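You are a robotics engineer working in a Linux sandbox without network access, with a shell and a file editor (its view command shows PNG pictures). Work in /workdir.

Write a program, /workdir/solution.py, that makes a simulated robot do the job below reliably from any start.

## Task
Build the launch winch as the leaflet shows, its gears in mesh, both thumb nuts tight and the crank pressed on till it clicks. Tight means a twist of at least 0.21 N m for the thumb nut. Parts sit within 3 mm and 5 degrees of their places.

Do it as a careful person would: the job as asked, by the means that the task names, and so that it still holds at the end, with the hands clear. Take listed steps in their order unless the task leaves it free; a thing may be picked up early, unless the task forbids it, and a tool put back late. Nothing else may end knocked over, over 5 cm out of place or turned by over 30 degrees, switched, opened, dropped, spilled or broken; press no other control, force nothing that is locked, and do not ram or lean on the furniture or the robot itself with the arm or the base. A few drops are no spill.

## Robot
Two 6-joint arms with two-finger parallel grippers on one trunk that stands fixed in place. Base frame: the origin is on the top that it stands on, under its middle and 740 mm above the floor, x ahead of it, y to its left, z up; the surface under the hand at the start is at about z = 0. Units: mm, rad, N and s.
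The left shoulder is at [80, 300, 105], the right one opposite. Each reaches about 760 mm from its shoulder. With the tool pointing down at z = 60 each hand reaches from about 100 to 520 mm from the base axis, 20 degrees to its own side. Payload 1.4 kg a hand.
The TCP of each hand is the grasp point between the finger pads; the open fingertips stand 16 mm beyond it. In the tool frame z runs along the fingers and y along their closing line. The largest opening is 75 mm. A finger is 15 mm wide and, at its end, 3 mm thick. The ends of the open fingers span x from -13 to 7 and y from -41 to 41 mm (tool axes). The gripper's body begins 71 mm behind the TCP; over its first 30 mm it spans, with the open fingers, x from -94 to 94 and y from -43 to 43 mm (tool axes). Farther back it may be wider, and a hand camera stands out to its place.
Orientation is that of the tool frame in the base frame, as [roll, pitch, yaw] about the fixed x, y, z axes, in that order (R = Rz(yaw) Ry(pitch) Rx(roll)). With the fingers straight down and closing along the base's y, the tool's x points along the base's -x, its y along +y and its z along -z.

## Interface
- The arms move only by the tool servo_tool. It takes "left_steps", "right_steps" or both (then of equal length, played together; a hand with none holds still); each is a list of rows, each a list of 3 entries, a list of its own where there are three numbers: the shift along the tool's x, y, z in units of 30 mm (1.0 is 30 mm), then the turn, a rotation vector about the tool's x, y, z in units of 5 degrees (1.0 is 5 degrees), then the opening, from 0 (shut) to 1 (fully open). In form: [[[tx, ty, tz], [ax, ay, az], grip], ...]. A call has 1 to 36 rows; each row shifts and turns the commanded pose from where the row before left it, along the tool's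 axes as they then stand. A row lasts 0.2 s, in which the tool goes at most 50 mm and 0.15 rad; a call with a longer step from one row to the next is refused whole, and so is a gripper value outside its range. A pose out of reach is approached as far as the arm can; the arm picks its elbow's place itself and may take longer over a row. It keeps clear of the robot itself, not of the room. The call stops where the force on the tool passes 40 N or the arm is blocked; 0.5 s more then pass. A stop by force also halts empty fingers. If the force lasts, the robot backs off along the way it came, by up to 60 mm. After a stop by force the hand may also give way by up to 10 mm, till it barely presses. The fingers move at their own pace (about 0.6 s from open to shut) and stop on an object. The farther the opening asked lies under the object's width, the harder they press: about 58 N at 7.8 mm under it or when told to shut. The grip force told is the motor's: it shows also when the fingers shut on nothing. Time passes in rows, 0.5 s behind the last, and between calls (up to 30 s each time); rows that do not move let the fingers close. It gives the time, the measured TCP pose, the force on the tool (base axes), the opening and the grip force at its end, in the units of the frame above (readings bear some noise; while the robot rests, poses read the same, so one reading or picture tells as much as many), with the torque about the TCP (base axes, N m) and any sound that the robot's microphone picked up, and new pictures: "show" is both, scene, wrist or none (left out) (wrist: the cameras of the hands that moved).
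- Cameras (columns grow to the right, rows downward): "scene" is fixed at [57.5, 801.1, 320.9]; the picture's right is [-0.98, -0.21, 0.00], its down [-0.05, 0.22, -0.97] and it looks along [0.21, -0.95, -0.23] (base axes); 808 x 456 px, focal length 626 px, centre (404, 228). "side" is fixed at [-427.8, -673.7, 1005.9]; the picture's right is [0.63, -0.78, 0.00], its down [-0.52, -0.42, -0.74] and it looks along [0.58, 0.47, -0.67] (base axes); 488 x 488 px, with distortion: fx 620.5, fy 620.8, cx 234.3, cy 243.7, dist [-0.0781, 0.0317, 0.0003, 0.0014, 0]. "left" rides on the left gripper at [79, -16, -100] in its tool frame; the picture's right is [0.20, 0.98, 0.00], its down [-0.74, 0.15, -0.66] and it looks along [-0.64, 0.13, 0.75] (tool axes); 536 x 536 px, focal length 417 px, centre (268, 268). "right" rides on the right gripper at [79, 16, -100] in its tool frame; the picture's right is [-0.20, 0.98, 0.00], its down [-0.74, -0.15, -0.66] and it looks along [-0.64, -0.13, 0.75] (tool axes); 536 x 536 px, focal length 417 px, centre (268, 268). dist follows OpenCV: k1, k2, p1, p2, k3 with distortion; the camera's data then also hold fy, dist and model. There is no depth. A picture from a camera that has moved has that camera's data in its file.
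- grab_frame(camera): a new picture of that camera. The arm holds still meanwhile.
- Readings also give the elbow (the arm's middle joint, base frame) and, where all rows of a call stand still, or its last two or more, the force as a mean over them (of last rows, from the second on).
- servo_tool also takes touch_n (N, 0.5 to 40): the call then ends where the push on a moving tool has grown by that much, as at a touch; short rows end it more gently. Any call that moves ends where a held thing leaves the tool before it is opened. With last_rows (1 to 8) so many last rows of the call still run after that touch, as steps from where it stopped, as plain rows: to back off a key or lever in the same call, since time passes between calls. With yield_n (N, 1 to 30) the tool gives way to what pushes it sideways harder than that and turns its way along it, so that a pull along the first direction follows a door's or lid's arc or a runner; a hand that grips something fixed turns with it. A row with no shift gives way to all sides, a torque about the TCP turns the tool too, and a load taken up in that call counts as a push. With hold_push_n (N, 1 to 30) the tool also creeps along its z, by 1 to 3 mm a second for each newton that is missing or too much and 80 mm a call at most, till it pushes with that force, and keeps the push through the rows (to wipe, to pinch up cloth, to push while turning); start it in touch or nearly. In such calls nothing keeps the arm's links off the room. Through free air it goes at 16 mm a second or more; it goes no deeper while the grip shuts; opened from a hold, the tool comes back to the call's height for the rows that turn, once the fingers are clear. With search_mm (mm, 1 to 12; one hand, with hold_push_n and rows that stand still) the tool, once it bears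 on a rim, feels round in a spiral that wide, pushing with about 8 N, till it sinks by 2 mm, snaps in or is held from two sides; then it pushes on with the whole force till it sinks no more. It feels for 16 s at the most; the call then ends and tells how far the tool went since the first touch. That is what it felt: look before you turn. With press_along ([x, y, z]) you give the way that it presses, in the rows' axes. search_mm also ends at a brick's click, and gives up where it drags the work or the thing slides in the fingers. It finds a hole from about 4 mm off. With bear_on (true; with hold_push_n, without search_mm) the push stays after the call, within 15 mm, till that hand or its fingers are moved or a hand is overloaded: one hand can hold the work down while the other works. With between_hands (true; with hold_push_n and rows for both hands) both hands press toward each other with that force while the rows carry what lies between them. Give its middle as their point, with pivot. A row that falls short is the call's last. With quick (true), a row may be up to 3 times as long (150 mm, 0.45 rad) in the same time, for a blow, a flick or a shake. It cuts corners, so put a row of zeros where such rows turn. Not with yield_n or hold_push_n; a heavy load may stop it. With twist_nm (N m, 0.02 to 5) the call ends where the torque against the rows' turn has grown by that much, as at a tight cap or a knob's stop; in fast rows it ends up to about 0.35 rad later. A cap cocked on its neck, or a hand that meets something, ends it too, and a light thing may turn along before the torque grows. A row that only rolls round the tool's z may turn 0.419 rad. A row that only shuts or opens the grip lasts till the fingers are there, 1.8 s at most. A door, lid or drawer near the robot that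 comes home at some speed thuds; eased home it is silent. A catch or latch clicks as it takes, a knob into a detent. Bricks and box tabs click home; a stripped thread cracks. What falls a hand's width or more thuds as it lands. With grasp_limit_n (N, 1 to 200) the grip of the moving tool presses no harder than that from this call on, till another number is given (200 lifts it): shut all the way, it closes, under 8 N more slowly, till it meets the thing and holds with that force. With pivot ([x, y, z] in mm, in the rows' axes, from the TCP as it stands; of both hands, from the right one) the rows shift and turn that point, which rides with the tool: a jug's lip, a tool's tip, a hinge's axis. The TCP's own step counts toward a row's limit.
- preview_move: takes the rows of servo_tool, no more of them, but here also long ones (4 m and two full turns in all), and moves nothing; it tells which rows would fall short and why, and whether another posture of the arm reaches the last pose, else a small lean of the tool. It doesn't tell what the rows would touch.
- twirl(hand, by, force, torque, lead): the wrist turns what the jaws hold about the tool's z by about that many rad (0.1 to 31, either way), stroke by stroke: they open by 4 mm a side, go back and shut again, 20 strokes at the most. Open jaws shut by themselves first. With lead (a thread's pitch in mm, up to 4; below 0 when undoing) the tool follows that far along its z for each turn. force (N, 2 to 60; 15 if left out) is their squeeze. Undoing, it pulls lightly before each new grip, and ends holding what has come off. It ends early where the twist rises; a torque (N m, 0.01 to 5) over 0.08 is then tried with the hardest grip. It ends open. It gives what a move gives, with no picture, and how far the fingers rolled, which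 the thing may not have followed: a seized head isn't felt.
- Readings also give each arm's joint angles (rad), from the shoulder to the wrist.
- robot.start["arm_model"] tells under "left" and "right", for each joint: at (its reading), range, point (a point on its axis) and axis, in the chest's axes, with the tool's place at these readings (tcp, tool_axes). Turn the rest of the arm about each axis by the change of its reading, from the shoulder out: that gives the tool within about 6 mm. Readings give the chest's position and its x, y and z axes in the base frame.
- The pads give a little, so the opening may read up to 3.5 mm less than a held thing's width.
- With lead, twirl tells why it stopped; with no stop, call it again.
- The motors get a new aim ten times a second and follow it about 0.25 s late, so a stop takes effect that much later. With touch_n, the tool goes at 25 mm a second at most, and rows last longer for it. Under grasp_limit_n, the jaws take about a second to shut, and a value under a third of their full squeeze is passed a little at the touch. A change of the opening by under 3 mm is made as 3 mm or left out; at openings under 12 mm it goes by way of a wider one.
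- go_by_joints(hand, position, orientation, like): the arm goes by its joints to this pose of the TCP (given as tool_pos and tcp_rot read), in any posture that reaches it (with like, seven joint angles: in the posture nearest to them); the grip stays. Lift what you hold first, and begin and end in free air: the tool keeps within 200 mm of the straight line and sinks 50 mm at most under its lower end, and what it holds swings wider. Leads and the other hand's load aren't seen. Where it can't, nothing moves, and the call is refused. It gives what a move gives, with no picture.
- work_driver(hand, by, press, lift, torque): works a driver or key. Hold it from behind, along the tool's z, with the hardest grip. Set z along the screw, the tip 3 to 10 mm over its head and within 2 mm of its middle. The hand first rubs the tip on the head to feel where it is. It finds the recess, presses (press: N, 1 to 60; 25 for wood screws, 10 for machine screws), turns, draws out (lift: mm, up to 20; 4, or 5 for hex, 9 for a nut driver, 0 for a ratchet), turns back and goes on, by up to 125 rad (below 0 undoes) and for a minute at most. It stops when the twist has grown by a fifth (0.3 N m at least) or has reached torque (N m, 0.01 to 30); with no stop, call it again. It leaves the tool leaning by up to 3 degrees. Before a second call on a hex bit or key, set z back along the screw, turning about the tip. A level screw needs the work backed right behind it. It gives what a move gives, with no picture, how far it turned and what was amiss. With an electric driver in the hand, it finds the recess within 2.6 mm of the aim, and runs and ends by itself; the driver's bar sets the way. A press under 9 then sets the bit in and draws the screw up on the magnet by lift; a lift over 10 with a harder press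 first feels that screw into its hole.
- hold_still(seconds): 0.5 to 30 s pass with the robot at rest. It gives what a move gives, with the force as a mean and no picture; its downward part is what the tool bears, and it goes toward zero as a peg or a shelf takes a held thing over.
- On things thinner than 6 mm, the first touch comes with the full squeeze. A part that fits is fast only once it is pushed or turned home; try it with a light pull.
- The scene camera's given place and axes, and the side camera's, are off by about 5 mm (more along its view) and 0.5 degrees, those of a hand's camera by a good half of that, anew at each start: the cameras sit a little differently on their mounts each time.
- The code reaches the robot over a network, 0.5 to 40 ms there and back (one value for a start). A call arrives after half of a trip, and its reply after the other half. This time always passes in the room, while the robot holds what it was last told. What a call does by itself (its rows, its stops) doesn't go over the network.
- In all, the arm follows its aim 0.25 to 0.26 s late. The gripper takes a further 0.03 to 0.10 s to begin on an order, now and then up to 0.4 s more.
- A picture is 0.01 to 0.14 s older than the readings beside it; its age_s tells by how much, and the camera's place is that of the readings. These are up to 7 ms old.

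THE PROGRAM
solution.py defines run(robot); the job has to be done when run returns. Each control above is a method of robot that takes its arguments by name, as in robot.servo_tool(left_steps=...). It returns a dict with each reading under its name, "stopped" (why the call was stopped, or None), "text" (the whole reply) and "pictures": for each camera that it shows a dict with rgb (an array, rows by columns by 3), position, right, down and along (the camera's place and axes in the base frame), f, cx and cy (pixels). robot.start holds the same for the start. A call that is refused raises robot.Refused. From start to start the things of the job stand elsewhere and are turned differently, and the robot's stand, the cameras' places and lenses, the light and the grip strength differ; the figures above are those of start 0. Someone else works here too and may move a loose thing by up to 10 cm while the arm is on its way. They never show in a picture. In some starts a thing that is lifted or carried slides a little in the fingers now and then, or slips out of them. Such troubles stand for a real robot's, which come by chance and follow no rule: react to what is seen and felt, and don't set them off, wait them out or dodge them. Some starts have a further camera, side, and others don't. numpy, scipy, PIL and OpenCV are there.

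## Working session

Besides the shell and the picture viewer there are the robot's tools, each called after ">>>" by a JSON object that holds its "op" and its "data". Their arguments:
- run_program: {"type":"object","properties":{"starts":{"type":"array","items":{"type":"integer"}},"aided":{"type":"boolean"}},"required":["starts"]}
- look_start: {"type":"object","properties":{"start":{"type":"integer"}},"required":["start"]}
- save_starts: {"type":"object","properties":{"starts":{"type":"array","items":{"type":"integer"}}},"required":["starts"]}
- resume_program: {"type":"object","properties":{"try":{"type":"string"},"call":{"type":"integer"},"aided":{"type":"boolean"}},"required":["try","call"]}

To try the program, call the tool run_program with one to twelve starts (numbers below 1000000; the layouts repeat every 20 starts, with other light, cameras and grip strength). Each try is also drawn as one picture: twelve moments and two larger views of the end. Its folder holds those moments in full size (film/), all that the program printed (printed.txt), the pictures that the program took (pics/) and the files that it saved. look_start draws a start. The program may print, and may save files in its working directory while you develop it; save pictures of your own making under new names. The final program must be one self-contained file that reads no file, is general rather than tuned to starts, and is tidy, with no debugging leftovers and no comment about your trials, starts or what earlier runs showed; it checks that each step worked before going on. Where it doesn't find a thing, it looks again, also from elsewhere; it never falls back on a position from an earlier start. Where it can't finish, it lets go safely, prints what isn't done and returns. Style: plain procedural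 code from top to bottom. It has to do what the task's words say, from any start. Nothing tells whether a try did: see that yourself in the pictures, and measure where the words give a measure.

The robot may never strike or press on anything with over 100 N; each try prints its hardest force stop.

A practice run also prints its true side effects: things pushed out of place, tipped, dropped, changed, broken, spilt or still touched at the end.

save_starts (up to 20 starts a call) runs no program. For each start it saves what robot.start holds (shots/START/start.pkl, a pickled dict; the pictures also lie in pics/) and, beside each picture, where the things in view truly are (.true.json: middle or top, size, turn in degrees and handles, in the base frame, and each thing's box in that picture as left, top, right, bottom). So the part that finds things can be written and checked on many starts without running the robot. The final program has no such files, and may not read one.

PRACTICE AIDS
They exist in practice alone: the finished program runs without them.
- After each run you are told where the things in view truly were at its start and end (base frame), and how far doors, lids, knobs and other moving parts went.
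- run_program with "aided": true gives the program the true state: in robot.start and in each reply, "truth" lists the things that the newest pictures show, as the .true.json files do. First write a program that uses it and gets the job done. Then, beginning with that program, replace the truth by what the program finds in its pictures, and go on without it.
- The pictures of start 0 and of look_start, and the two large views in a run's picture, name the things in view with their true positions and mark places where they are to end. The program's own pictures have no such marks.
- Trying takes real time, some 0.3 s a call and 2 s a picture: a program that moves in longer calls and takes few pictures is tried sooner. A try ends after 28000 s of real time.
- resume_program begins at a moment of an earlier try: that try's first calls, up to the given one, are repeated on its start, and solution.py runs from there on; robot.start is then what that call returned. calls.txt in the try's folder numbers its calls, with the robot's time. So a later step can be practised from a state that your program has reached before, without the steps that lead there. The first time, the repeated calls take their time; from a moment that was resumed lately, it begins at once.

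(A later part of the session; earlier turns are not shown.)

>>> {"op": "run_program", "data": {"starts": [21,24,26,27,30,31,35,37], "aided": true}}

```text
start 21: the program ran to its end; ended at 2254 s after 920 calls; force stops 0; side effects: none; picture: runs/018_start21/film.png
truly, at the start (base frame, mm): steel axle middle [225.0, 90.0, 44.0], turned -90.0 degrees; steel axle middle [225.0, 54.0, 44.0], turned -90.0 degrees; steel axle middle [225.0, 18.0, 44.0], turned -90.0 degrees; pinion shaft middle [28.0, 131.0, 42.0], turned -120.0 degrees; short spacer middle [237.0, -361.0, 14.0], turned 6.0 degrees; tall spacer middle [268.0, -433.0, 18.0], turned -146.0 degrees; double gear middle [364.0, -457.0, 32.0], turned 40.0 degrees; double gear middle [319.0, 134.0, 27.0], turned 111.0 degrees; drum gear middle [379.0, -331.0, 23.0], turned 89.0 degrees; bridge plate middle [408.0, -160.0, 23.0], turned -90.0 degrees; thumb nut middle [263.0, 9.0, 16.0], turned 137.0 degrees; thumb nut middle [230.0, -446.0, 16.0], turned -90.0 degrees; winch crank middle [463.0, -18.0, 19.0], turned 121.0 degrees; duster middle [281.0, 364.0, 18.0], its own corners [[375.0, 416.0, 5.0], [372.0, 329.0, 10.0], [190.0, 357.0, 1.0], [243.0, 450.0, 1.0]], 25% lying open; winch board middle [320.0, -160.0, 11.0], turned -90.0 degrees; winch frame middle [285.0, -160.0, 51.0], turned -90.0 degrees
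truly, at the end (base frame, mm): steel axle middle [285.0, -223.0, 48.0], turned -63.0 degrees; steel axle middle [285.0, -183.0, 48.0], turned -119.0 degrees; steel axle middle [285.0, -143.0, 48.0], turned -76.0 degrees; pinion shaft middle [285.0, -103.0, 55.0], turned 120.0 degrees; short spacer middle [285.0, -183.0, 32.0], turned 79.0 degrees; tall spacer middle [285.0, -223.0, 36.0], turned -103.0 degrees; double gear middle [285.0, -143.0, 50.0], turned -1.0 degrees; double gear middle [285.0, -183.0, 54.0], turned 155.0 degrees; drum gear middle [285.0, -223.0, 59.0], turned 139.0 degrees; bridge plate middle [284.0, -161.0, 77.0], turned -90.0 degrees; thumb nut middle [285.0, -55.0, 88.0], turned 143.0 degrees; thumb nut middle [285.0, -265.0, 88.0], turned 27.0 degrees; winch crank middle [267.0, -319.0, 27.0], turned 110.0 degrees; duster middle [281.0, 364.0, 18.0], its own corners [[375.0, 416.0, 5.0], [372.0, 329.0, 10.0], [190.0, 357.0, 1.0], [243.0, 450.0, 1.0]], 25% lying open; winch frame middle [285.0, -160.0, 51.0], turned -90.0 degrees; winch board middle [320.0, -160.0, 11.0], turned -90.0 degrees
Trying again: the fingers met something over the part.
Trying again: the crank is not where it was.
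Trying again: the crank is not where it was.
Trying again: the crank is not where it was.
Trying again: the crank is not where it was.
Trying again: the crank is not where it was.
Trying again: the crank is not where it was.
Trying again: no crank is to be found.
st):
  File "solution.py", line 2479, in run
    job()
    ~~~^^
  File "solution.py", line 2501, in job
    persist(do_step, step)
    ~~~~~~~^^^^^^^^^^^^^^^
  File "solution.py", line 2363, in persist
    raise Trouble('there were too many mishaps')
<run_path>.Trouble: there were too many mishaps

real 4041 calls 920 clock 2254

start 24: the program ran to its end; ended at 441 s after 208 calls; force stops 0; side effects: wi shaft is still touched; picture: runs/018_start24/film.png
truly, at the start (base frame, mm): steel axle middle [225.0, 190.0, 44.0], turned -90.0 degrees; steel axle middle [225.0, 154.0, 44.0], turned -90.0 degrees; steel axle middle [225.0, 118.0, 44.0], turned -90.0 degrees; pinion shaft middle [119.0, 221.0, 42.0], turned 90.0 degrees; short spacer middle [309.0, -336.0, 14.0], turned -4.0 degrees; tall spacer middle [215.0, -292.0, 18.0], turned -90.0 degrees; double gear middle [410.0, -367.0, 32.0], turned 98.0 degrees; double gear middle [286.0, 193.0, 27.0], turned -62.0 degrees; drum gear middle [300.0, -240.0, 23.0], turned -80.0 degrees; bridge plate middle [408.0, -60.0, 23.0], turned -90.0 degrees; thumb nut middle [356.0, -56.0, 16.0], turned 12.0 degrees; thumb nut middle [386.0, -304.0, 16.0], turned -169.0 degrees; winch crank middle [455.0, 140.0, 19.0], turned 89.0 degrees; duster middle [281.0, 464.0, 18.0], its own corners [[375.0, 516.0, 5.0], [372.0, 429.0, 10.0], [190.0, 457.0, 1.0], [243.0, 550.0, 1.0]], 25% lying open; winch frame middle [285.0, -60.0, 51.0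], turned -90.0 degrees; winch board middle [320.0, -60.0, 11.0], turned -90.0 degrees
truly, at the end (base frame, mm): steel axle middle [285.0, -123.0, 48.0], turned -102.0 degrees; steel axle middle [285.0, -83.0, 48.0], turned -150.0 degrees; steel axle middle [285.0, -43.0, 48.0], turned -153.0 degrees; pinion shaft middle [278.0, 0.0, 85.0], turned 149.0 degrees; short spacer middle [309.0, -336.0, 14.0], turned -4.0 degrees; tall spacer middle [215.0, -292.0, 18.0], turned -90.0 degrees; double gear middle [410.0, -367.0, 32.0], turned 98.0 degrees; double gear middle [286.0, 193.0, 27.0], turned -63.0 degrees; drum gear middle [300.0, -240.0, 23.0], turned -80.0 degrees; bridge plate middle [408.0, -60.0, 23.0], turned -90.0 degrees; thumb nut middle [356.0, -56.0, 16.0], turned 12.0 degrees; thumb nut middle [386.0, -304.0, 16.0], turned -169.0 degrees; winch crank middle [455.0, 140.0, 19.0], turned 89.0 degrees; winch frame middle [285.0, -60.0, 51.0], turned -90.0 degrees; winch board middle [320.0, -60.0, 11.0], turned -90.0 degrees; teal t-shirt middle [293.0, -561.0, 32.0], its own corners (two of the hem, then the upper outer ends) [[214.0, -565.0, 1.0], [286.0, -557.0, 1.0], [342.0, -659.0, 1.0], [238.0, -484.0, 1.0]], the middle of its top edge [377.0, -583.0, 5.0], 21% lying open
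Trying again: the pinion is not where it was.
Trying again: the arm was stopped: stopped in row 11 (right hand): the held thing left the tool; the commanded pose is now the measured one.
Trying again: the pinion is not where it was.
Trying again: the pinion is not where it was.
Trying again: the pinion is not where it was.
Trying again: the pinion is not where it was.
Trying again: the pinion is not where it was.
Trying again: the pinion is not to be seen in the fingers.
st):
  File "solution.py", line 2479, in run
    job()
    ~~~^^
  File "solution.py", line 2501, in job
    persist(do_step, step)
    ~~~~~~~^^^^^^^^^^^^^^^
  File "solution.py", line 2363, in persist
    raise Trouble('there were too many mishaps')
<run_path>.Trouble: there were too many mishaps

real 736 calls 208 clock 441

start 26: the program did not end by itself; ended at 1036 s after 538 calls; force stops 0; side effects: none; picture: runs/018_start26/film.png
truly, at the start (base frame, mm): steel axle middle [225.0, 390.0, 44.0], turned -90.0 degrees; steel axle middle [225.0, 354.0, 44.0], turned -90.0 degrees; steel axle middle [225.0, 318.0, 44.0], turned -90.0 degrees; pinion shaft middle [117.0, 484.0, 42.0], turned -140.0 degrees; short spacer middle [215.0, -38.0, 14.0], turned -90.0 degrees; tall spacer middle [228.0, -74.0, 18.0], turned -19.0 degrees; double gear middle [383.0, -144.0, 32.0], turned 28.0 degrees; double gear middle [379.0, 410.0, 27.0], turned 103.0 degrees; drum gear middle [300.0, -40.0, 23.0], turned -80.0 degrees; bridge plate middle [408.0, 140.0, 23.0], turned -90.0 degrees; thumb nut middle [356.0, 169.0, 16.0], turned -66.0 degrees; thumb nut middle [290.0, -187.0, 12.0], turned 11.0 degrees; winch crank middle [434.0, 313.0, 19.0], turned 123.0 degrees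; teal t-shirt middle [293.0, -361.0, 32.0], its own corners (two of the hem, then the upper outer ends) [[214.0, -365.0, 1.0], [286.0, -357.0, 1.0], [342.0, -459.0, 1.0], [238.0, -284.0, 1.0]], the middle of its top edge [377.0, -383.0, 5.0], 21% lying open; winch board middle [320.0, 140.0, 11.0], turned -90.0 degrees; winch frame middle [285.0, 140.0, 51.0], turned -90.0 degrees
truly, at the end (base frame, mm): steel axle middle [285.0, 157.0, 48.0], turned -149.0 degrees; steel axle middle [285.0, 117.0, 48.0], turned -167.0 degrees; steel axle middle [285.0, 77.0, 48.0], turned -77.0 degrees; pinion shaft middle [285.0, 197.0, 55.0], turned -150.0 degrees; short spacer middle [285.0, 117.0, 32.0], turned -113.0 degrees; tall spacer middle [285.0, 77.0, 36.0], turned -17.0 degrees; double gear middle [285.0, 157.0, 50.0], turned 90.0 degrees; double gear middle [285.0, 117.0, 54.0], turned 78.0 degrees; drum gear middle [285.0, 77.0, 59.0], turned -149.0 degrees; bridge plate middle [285.0, 139.0, 77.0], turned -90.0 degrees; thumb nut middle [285.0, 245.0, 88.0], turned -160.0 degrees; thumb nut middle [226.0, -34.0, 16.0], turned -128.0 degrees; winch crank middle [434.0, 313.0, 19.0], turned 123.0 degrees; winch frame middle [285.0, 140.0, 51.0], turned -90.0 degrees; winch board middle [320.0, 140.0, 11.0], turned -90.0 degrees; duster middle [281.0, 664.0, 18.0], its own corners [[375.0, 716.0, 5.0], [372.0, 629.0, 10.0], [190.0, 657.0, 1.0], [243.0, 750.0, 1.0]], 25% lying open
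Trying again: the arm was stopped: stopped in row 5 (left hand): the held thing left the tool; the commanded pose is now the measured one.

start 27: the program ran to its end; ended at 1834 s after 956 calls; force stops 0; side effects: none; picture: runs/018_start27/film.png
truly, at the start (base frame, mm): steel axle middle [225.0, -10.0, 44.0], turned -90.0 degrees; steel axle middle [225.0, -46.0, 44.0], turned -90.0 degrees; steel axle middle [225.0, -82.0, 44.0], turned -90.0 degrees; pinion shaft middle [162.0, 52.0, 42.0], turned 129.0 degrees; short spacer middle [219.0, -504.0, 14.0], turned -148.0 degrees; tall spacer middle [268.0, -512.0, 18.0], turned 158.0 degrees; double gear middle [415.0, -578.0, 32.0], turned -115.0 degrees; double gear middle [372.0, 55.0, 27.0], turned -73.0 degrees; drum gear middle [380.0, -476.0, 23.0], turned -80.0 degrees; bridge plate middle [408.0, -260.0, 23.0], turned -90.0 degrees; thumb nut middle [453.0, -334.0, 16.0], turned 152.0 degrees; thumb nut middle [294.0, -578.0, 16.0], turned -70.0 degrees; winch crank middle [456.0, -70.0, 19.0], turned 149.0 degrees; winch board middle [320.0, -260.0, 11.0], turned -90.0 degrees; duster middle [281.0, 264.0, 18.0], its own corners [[375.0, 316.0, 5.0], [372.0, 229.0, 10.0], [190.0, 257.0, 1.0], [243.0, 350.0, 1.0]], 25% lying open; winch frame middle [285.0, -260.0, 51.0], turned -90.0 degrees
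truly, at the end (base frame, mm): steel axle middle [285.0, -323.0, 48.0], turned -88.0 degrees; steel axle middle [285.0, -283.0, 48.0], turned -119.0 degrees; steel axle middle [285.0, -244.0, 48.0], turned -15.0 degrees; pinion shaft middle [285.0, -203.0, 55.0], turned 118.0 degrees; tall spacer middle [285.0, -323.0, 36.0], turned 107.0 degrees; double gear middle [285.0, -244.0, 50.0], turned -26.0 degrees; double gear middle [285.0, -284.0, 54.0], turned -80.0 degrees; drum gear middle [285.0, -323.0, 59.0], turned -172.0 degrees; bridge plate middle [286.0, -261.0, 77.0], turned -90.0 degrees; thumb nut middle [285.0, -155.0, 88.0], turned 134.0 degrees; thumb nut middle [285.0, -365.0, 88.0], turned -166.0 degrees; winch crank middle [275.0, -203.0, 103.0], turned 179.0 degrees; red tape gun middle [364.0, 619.0, 29.0], turned 10.0 degrees; duster middle [281.0, 264.0, 18.0], its own corners [[375.0, 316.0, 5.0], [372.0, 229.0, 10.0], [190.0, 257.0, 1.0], [243.0, 350.0, 1.0]], 25% lying open; winch frame middle [285.0, -260.0, 51.0], turned -90.0 degrees; winch board middle [320.0, -260.0, 11.0], turned -90.0 degrees
Trying again: the arm was stopped: stopped in row 10 (right hand): the held thing left the tool; the commanded pose is now the measured one.
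Trying again: the arm was stopped: stopped in row 17 (right hand): the held thing left the tool; the commanded pose is now the measured one.
Trying again: the bridge is not where it was.
Trying again: the nut does not go in.
Trying again: the crank cannot be taken as it lies.
ALL DONE
real 3782 calls 956 clock 1834

start 30: the program did not end by itself; ended at 548 s after 308 calls; force stops 0; side effects: none; picture: runs/018_start30/film.png
truly, at the start (base frame, mm): steel axle middle [175.0, 190.0, 44.0], turned -90.0 degrees; steel axle middle [175.0, 154.0, 44.0], turned -90.0 degrees; steel axle middle [175.0, 118.0, 44.0], turned -90.0 degrees; pinion shaft middle [23.0, 150.0, 42.0], turned 155.0 degrees; short spacer middle [172.0, -269.0, 14.0], turned 101.0 degrees; tall spacer middle [173.0, -321.0, 18.0], turned 21.0 degrees; double gear middle [259.0, -372.0, 32.0], turned 143.0 degrees; double gear middle [252.0, 180.0, 27.0], turned -85.0 degrees; drum gear middle [298.0, -229.0, 23.0], turned -92.0 degrees; bridge plate middle [358.0, -60.0, 23.0], turned -90.0 degrees; thumb nut middle [399.0, 36.0, 16.0], turned 96.0 degrees; thumb nut middle [377.0, -390.0, 9.0], turned 140.0 degrees; winch crank middle [301.0, 65.0, 19.0], turned -51.0 degrees; duster middle [231.0, 464.0, 18.0], its own corners [[325.0, 516.0, 5.0], [322.0, 429.0, 10.0], [140.0, 457.0, 1.0], [193.0, 550.0, 1.0]], 25% lying open; winch leaflet middle [541.0, -47.0, 133.0], turned -91.0 degrees; winch board middle [270.0, -60.0, 11.0], turned -90.0 degrees
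truly, at the end (base frame, mm): steel axle middle [235.0, -123.0, 48.0], turned -165.0 degrees; steel axle middle [235.0, -83.0, 48.0], turned -104.0 degrees; steel axle middle [235.0, -43.0, 48.0], turned -60.0 degrees; pinion shaft middle [235.0, -3.0, 55.0], turned 150.0 degrees; short spacer middle [235.0, -83.0, 32.0], turned -138.0 degrees; tall spacer middle [235.0, -123.0, 36.0], turned 172.0 degrees; double gear middle [235.0, -43.0, 50.0], turned 76.0 degrees; double gear middle [235.0, -83.0, 54.0], turned -161.0 degrees; drum gear middle [228.0, -291.0, 23.0], turned -104.0 degrees; bridge plate middle [358.0, -60.0, 23.0], turned -90.0 degrees; thumb nut middle [399.0, 36.0, 16.0], turned 96.0 degrees; thumb nut middle [377.0, -390.0, 9.0], turned 140.0 degrees; winch crank middle [301.0, 64.0, 19.0], turned -51.0 degrees; duster middle [231.0, 464.0, 18.0], its own corners [[325.0, 516.0, 5.0], [322.0, 429.0, 10.0], [140.0, 457.0, 1.0], [193.0, 550.0, 1.0]], 25% lying open; winch frame middle [235.0, -60.0, 51.0], turned -90.0 degrees; winch board middle [270.0, -60.0, 11.0], turned -90.0 degrees

start 31: the program ran to its end; ended at 1493 s after 751 calls; force stops 0; side effects: none; picture: runs/018_start31/film.png
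truly, at the start (base frame, mm): steel axle middle [225.0, 240.0, 44.0], turned -90.0 degrees; steel axle middle [225.0, 204.0, 44.0], turned -90.0 degrees; steel axle middle [225.0, 168.0, 44.0], turned -90.0 degrees; pinion shaft middle [173.0, 228.0, 51.0], turned -161.0 degrees; short spacer middle [215.0, -188.0, 14.0], turned -90.0 degrees; tall spacer middle [254.0, -249.0, 18.0], turned 13.0 degrees; double gear middle [339.0, -341.0, 29.0], turned 28.0 degrees; double gear middle [372.0, 249.0, 27.0], turned 20.0 degrees; drum gear middle [356.0, -206.0, 23.0], turned -39.0 degrees; bridge plate middle [408.0, -10.0, 23.0], turned -90.0 degrees; thumb nut middle [355.0, 50.0, 16.0], turned 80.0 degrees; thumb nut middle [247.0, -305.0, 16.0], turned -172.0 degrees; winch crank middle [377.0, 150.0, 19.0], turned -133.0 degrees; teal t-shirt middle [293.0, -511.0, 32.0], its own corners (two of the hem, then the upper outer ends) [[214.0, -515.0, 1.0], [286.0, -507.0, 1.0], [342.0, -609.0, 1.0], [238.0, -434.0, 1.0]], the middle of its top edge [377.0, -533.0, 5.0], 21% lying open; duster middle [281.0, 514.0, 18.0], its own corners [[375.0, 566.0, 5.0], [372.0, 479.0, 10.0], [190.0, 507.0, 1.0], [243.0, 600.0, 1.0]], 25% lying open; winch frame middle [285.0, -10.0, 51.0], turned -90.0 degrees
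truly, at the end (base frame, mm): steel axle middle [286.0, -73.0, 48.0], turned -62.0 degrees; steel axle middle [286.0, -33.0, 48.0], turned -105.0 degrees; steel axle middle [285.0, 7.0, 48.0], turned -45.0 degrees; pinion shaft middle [285.0, 47.0, 55.0], turned -177.0 degrees; short spacer middle [286.0, -33.0, 32.0], turned 22.0 degrees; tall spacer middle [286.0, -73.0, 36.0], turned 14.0 degrees; double gear middle [285.0, 7.0, 50.0], turned -1.0 degrees; double gear middle [285.0, -33.0, 54.0], turned -25.0 degrees; drum gear middle [286.0, -73.0, 59.0], turned 63.0 degrees; bridge plate middle [285.0, -10.0, 77.0], turned -90.0 degrees; thumb nut middle [285.0, 95.0, 88.0], turned -26.0 degrees; thumb nut middle [286.0, -115.0, 88.0], turned -103.0 degrees; winch crank middle [292.0, 40.0, 103.0], turned -45.0 degrees; teal t-shirt middle [293.0, -511.0, 32.0], its own corners (two of the hem, then the upper outer ends) [[214.0, -515.0, 1.0], [286.0, -507.0, 1.0], [342.0, -609.0, 1.0], [238.0, -434.0, 1.0]], the middle of its top edge [377.0, -533.0, 5.0], 21% lying open; duster middle [281.0, 514.0, 18.0], its own corners [[375.0, 566.0, 5.0], [372.0, 479.0, 10.0], [190.0, 507.0, 1.0], [243.0, 600.0, 1.0]], 25% lying open
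Trying again: the blue gear does not go home.
ALL DONE
real 3414 calls 751 clock 1493

start 35: the program ran to its end; ended at 1411 s after 752 calls; force stops 0; side effects: none; picture: runs/018_start35/film.png
truly, at the start (base frame, mm): steel axle middle [225.0, 190.0, 44.0], turned -90.0 degrees; steel axle middle [225.0, 154.0, 44.0], turned -90.0 degrees; steel axle middle [225.0, 118.0, 44.0], turned -90.0 degrees; pinion shaft middle [115.0, 136.0, 42.0], turned 90.0 degrees; short spacer middle [249.0, -303.0, 14.0], turned -48.0 degrees; tall spacer middle [212.0, -262.0, 18.0], turned 95.0 degrees; double gear middle [478.0, -342.0, 30.0], turned 172.0 degrees; double gear middle [331.0, 172.0, 27.0], turned 78.0 degrees; drum gear middle [389.0, -262.0, 23.0], turned -178.0 degrees; bridge plate middle [408.0, -60.0, 23.0], turned -90.0 degrees; thumb nut middle [335.0, 96.0, 16.0], turned -29.0 degrees; thumb nut middle [348.0, -346.0, 16.0], turned 162.0 degrees; winch crank middle [420.0, 132.0, 29.0], turned -60.0 degrees; duster middle [281.0, 464.0, 18.0], its own corners [[375.0, 516.0, 5.0], [372.0, 429.0, 10.0], [190.0, 457.0, 1.0], [243.0, 550.0, 1.0]], 25% lying open; winch frame middle [285.0, -60.0, 51.0], turned -90.0 degrees; winch board middle [320.0, -60.0, 11.0], turned -90.0 degrees
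truly, at the end (base frame, mm): steel axle middle [285.0, -123.0, 48.0], turned -119.0 degrees; steel axle middle [285.0, -83.0, 48.0], turned -75.0 degrees; steel axle middle [285.0, -43.0, 48.0], turned -150.0 degrees; pinion shaft middle [285.0, -3.0, 55.0], turned 138.0 degrees; short spacer middle [286.0, -83.0, 32.0], turned 88.0 degrees; double gear middle [285.0, -43.0, 50.0], turned -175.0 degrees; double gear middle [285.0, -83.0, 54.0], turned 63.0 degrees; drum gear middle [285.0, -123.0, 59.0], turned -116.0 degrees; bridge plate middle [285.0, -60.0, 77.0], turned -90.0 degrees; thumb nut middle [285.0, -165.0, 88.0], turned 1.0 degrees; thumb nut middle [285.0, 45.0, 88.0], turned -133.0 degrees; winch crank middle [277.0, -8.0, 103.0], turned -150.0 degrees; teal t-shirt middle [293.0, -561.0, 32.0], its own corners (two of the hem, then the upper outer ends) [[214.0, -565.0, 1.0], [286.0, -557.0, 1.0], [342.0, -659.0, 1.0], [238.0, -484.0, 1.0]], the middle of its top edge [377.0, -583.0, 5.0], 21% lying open; duster middle [281.0, 464.0, 18.0], its own corners [[375.0, 516.0, 5.0], [372.0, 429.0, 10.0], [190.0, 457.0, 1.0], [243.0, 550.0, 1.0]], 25% lying open; red tape gun middle [364.0, 819.0, 29.0], turned 10.0 degrees
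Trying again: the arm was stopped: stopped in row 5 (left hand): the held thing left the tool; the commanded pose is now the measured one.
Trying again: the green gear is not in the fingers.
Trying again: the arm was stopped: stopped in row 5 (left hand): the held thing left the tool; the commanded pose is now the measured one.
ALL DONE
real 3218 calls 752 clock 1411

start 37: the simulator could not run this start; take another
```

```bash
cd /workdir && ls runs | tail -30 && for s in 26 30; do echo == $s; ls runs/018_start$s; tail -5 runs/018_start$s/calls.txt; tail -15 runs/018_start$s/printed.txt; done
```

```text
009_start12
010_start12
011_start12
012_start12
013_start12
014_start12
015_start10
015_start13
015_start14
015_start17
015_start19
015_start2
015_start3
015_start4
015_start5
015_start7
015_start8
015_start9
016_start4
017_start22
017_start33
017_start39
018_start21
018_start24
018_start26
018_start27
018_start30
018_start31
018_start35
018_start37
== 26
calls.txt
film
film.png
pics
printed.txt
solution.py
trace.txt
534 1029.6 s servo_tool
535 1031.7 s servo_tool
536 1033.5 s servo_tool
537 1034.8 s servo_tool
538 1036.0 s servo_tool
Trying again: the arm was stopped: stopped in row 5 (left hand): the held thing left the tool; the commanded pose is now the measured one.
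== 30
calls.txt
film
film.png
pics
printed.txt
solution.py
trace.txt
304 542.5 s servo_tool
305 544.4 s servo_tool
306 545.9 s servo_tool
307 547.0 s servo_tool
308 547.9 s servo_tool
```

```bash
cd /workdir && wc -l src/*.py && cat dbg.py x3.py build.sh tr
```

```text
   100 src/a_base.py
   168 src/b_shapes.py
   118 src/c_arm.py
   278 src/d_vision.py
   279 src/e_room.py
    50 src/f_find.py
   442 src/g_parts.py
   156 src/h_search.py
   241 src/i_plan.py
   166 src/j_hands.py
   141 src/k_fit.py
   104 src/l_fasten.py
   160 src/m_job.py
  2403 total
# ---- dev hook
import pickle, copy, time, traceback, os
np.set_printoptions(suppress=True, linewidth=200, precision=2)
class Logger:
    def __init__(s, robot):
        s.robot = robot; s.start = robot.start; s.Refused = robot.Refused; s.log = []; s.n = 0; s.marks = {}
    def __getattr__(s, name):
        f = getattr(s.robot, name)
        def g(**k):
            snap = snapshot() if k.get('show') == 'wrist' else None
            t = time.time(); r = f(**k); s.n += 1
            if 'heard' in r.get('text', ''): say('   HEARD', r['text'][r['text'].index('heard'):][:60].replace('\n', ' '))
            s.log.append(dict(n=s.n, name=name, args=k, reply=r, snap=snap, real=time.time() - t))
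            return r
        return g
_trace = open('trace.txt', 'w')
def say(*a): print('#%d' % world.robot.n, *a, file=_trace, flush=True)
def snapshot(): return pickle.dumps({k: v for k, v in vars(world).items() if k not in ('robot', 'reply')})
def mark(name):
    world.robot.marks[world.robot.n] = (name, snapshot()); say('MARK', name, 'clock %.0f' % world.reply['clock'])
def rel(T):
    B = inverse(board_pose()) @ T
    return '[%.1f %.1f %.1f | %.1f %.1f yaw %.1f]' % (*B[:3, 3], *(np.arcsin(B[:2, 2]) / DEG), heading(B[:3, 0]) / DEG)
def forces(arm):
    r = world.reply; return 'F%s w%.1f' % (np.round(r[arm.hand + '_contact_force'], 1), r[arm.hand + '_grip_width'])
def traced(name, after):
    f = globals()[name]
    def g(*a, **k):
        t = time.time()
        try: r = f(*a, **k)
        except Trouble as e: say('  !', name, e); raise
        after(r, time.time() - t, *a, **k); return r
    globals()[name] = g
def _look(v, t, arm, *a, **k):
    h = arm.held
    say('look', arm.hand[0], 'pic', v.number, 'reg' if v.registered else 'NOREG', 'slip', offset(true_tool(arm, v.joints), tool_now(arm))[:3],
        *(('held %.2f' % h.found, rel(held_pose(arm)), 'inhand', offset(h.taken, h.pose) / np.r_[1, 1, 1, DEG, DEG, DEG]) if h else ('tool', rel(tool_now(arm)))), '%.1fs' % t)
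def _glide(r, t, arm, tool, *a, **k):
    say('  glide err', (tool_now(arm)[:3, 3] - tool[:3, 3]), '%.1fdeg' % (np.linalg.norm(offset(tool, tool_now(arm))[3:]) / DEG), rel(held_pose(arm)) if arm.held else '', forces(arm))
def _feel(r, t, arm, tool, pace, push):
    say('  feel', pace, push, 'TOUCH(%s)' % world.reply['stopped'][:60] if r else '', 'err', (tool_now(arm)[:3, 3] - tool[:3, 3]), '%.1fdeg' % (np.linalg.norm(offset(tool, tool_now(arm))[3:]) / DEG), rel(held_pose(arm)) if arm.held else '', forces(arm))
traced('look', _look); traced('glide', _glide); traced('feel', _feel)
for _n in ('wiggle',): traced(_n, lambda r, t, arm, *a, _n=_n: say(' ', _n, world.reply['stopped'], rel(held_pose(arm)), forces(arm)))
for _n in ('pick_up', 'bring', 'engage', 'slide_home', 'put_down'): traced(_n, lambda r, t, *a, _n=_n: mark(_n))
traced('best_relay', lambda r, t, *a: say('relay', r and (r.arm.hand, '%.1f' % r.cost, rel(goal_pose(r.goal))), '%.1fs' % t))
traced('follow', lambda r, t, arm, tool: say('follow', arm.hand[0], rel(tool), 'miss %.1f' % miss(arm, tool), forces(arm)))
traced('plan_carry', lambda p, t, part, *a, **k: say('plan', part.kind, rel(part.pose), p and '%s cost %.1f lean %.0f' % (p.arm.hand, p.cost, np.arctan2(-p.tool[2, 0], -p.tool[2, 2]) / DEG), '%.1fs' % t) if 'but' not in k else None)
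traced('set_opening', lambda r, t, arm, o: say('  opening', o, forces(arm)))
def run(robot):
    L = Logger(robot); t0 = time.time(); world.robot = L
    try:
        if 'RESUME' in globals():
            _, log, marks = pickle.load(open('/workdir/runs/%s/log.pkl' % RESUME[0], 'rb'))
            world.axle_lost = False; world.aim = None; vars(world).update(pickle.loads(marks[RESUME[1]][1])); [vars(a).setdefault('failures', []) for a in world.arms.values()]; world.reply = robot.start; L.n = RESUME[1]
        else: begin(L)
        job()
    except Exception: say(traceback.format_exc()); print(traceback.format_exc()[-300:])
    print('real %.0f calls %d clock %.0f' % (time.time() - t0, L.n, world.reply['clock']))
    pickle.dump((L.start, L.log, L.marks), open('log.pkl', 'wb'))
LAST = 13
traced('check_place', lambda r, t, view, part, *a: say('check', part.kind, r, '%.2f' % part.merit, rel(part.pose)))
traced('tighten', lambda r, t, arm, free: say('tighten', r, free, twist_felt(arm)))
traced('grip_nut', lambda r, t, arm, *a: say('  grip_nut', rel(tool_now(arm)), twist_felt(arm)))
traced('set_in', lambda r, t, step: mark('set_in'))
traced('do_step', lambda r, t, step: None)
traced('recover', lambda r, t: mark('recovered'))
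def job():
    if not hasattr(world, 'done'):
        persist(get_bearings); persist(survey); world.done = 0; mark('survey')
        for p in world.parts: say(p.kind, round(p.merit, 2), rel(p.pose))
    for p in world.parts:
        if p.step: p.step = next(s for s in STEPS if (s.kind, s.y) == (p.step.kind, p.step.y))
    for step in STEPS[world.done:LAST]:
        say('=== STEP', step.kind, step.y)
        persist(do_step, step)
        world.done += 1; mark('done')
    persist(clear_away)
    print('ALL DONE')
#!/bin/bash
# build.sh            -> final program ; build.sh x.py -> dev build
cd /workdir
python3 - "$@" <<'P'
import glob,sys
parts=[open(f).read().strip('\n') for f in sorted(glob.glob('src/[a-y]*.py'))]
if len(sys.argv)>1: parts+=[open(f).read() for f in ['dbg.py']+sys.argv[1:]]
open('solution.py','w').write('\n\n\n'.join(parts)+'\n')
P
python3 -m py_compile solution.py && wc -l solution.py
#!/bin/bash
# tr RUN from to : compact trace lines between call numbers
awk -v a=$2 -v b=$3 '{n=substr($1,2)+0; if (substr($1,1,1)!="#" || (n>=a && n<=b)) print}' runs/$1/trace.txt | grep "^#" | grep -v MARK | sed 's/slip \[[^]]*\]//; s/  */ /g; s/\[ /[/g; s/ [0-9.]*s$//; s/TOUCH([^)]*)[^)]*)/TOUCH/; s/ inhand.*//' | cut -c1-${4:-150}
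```

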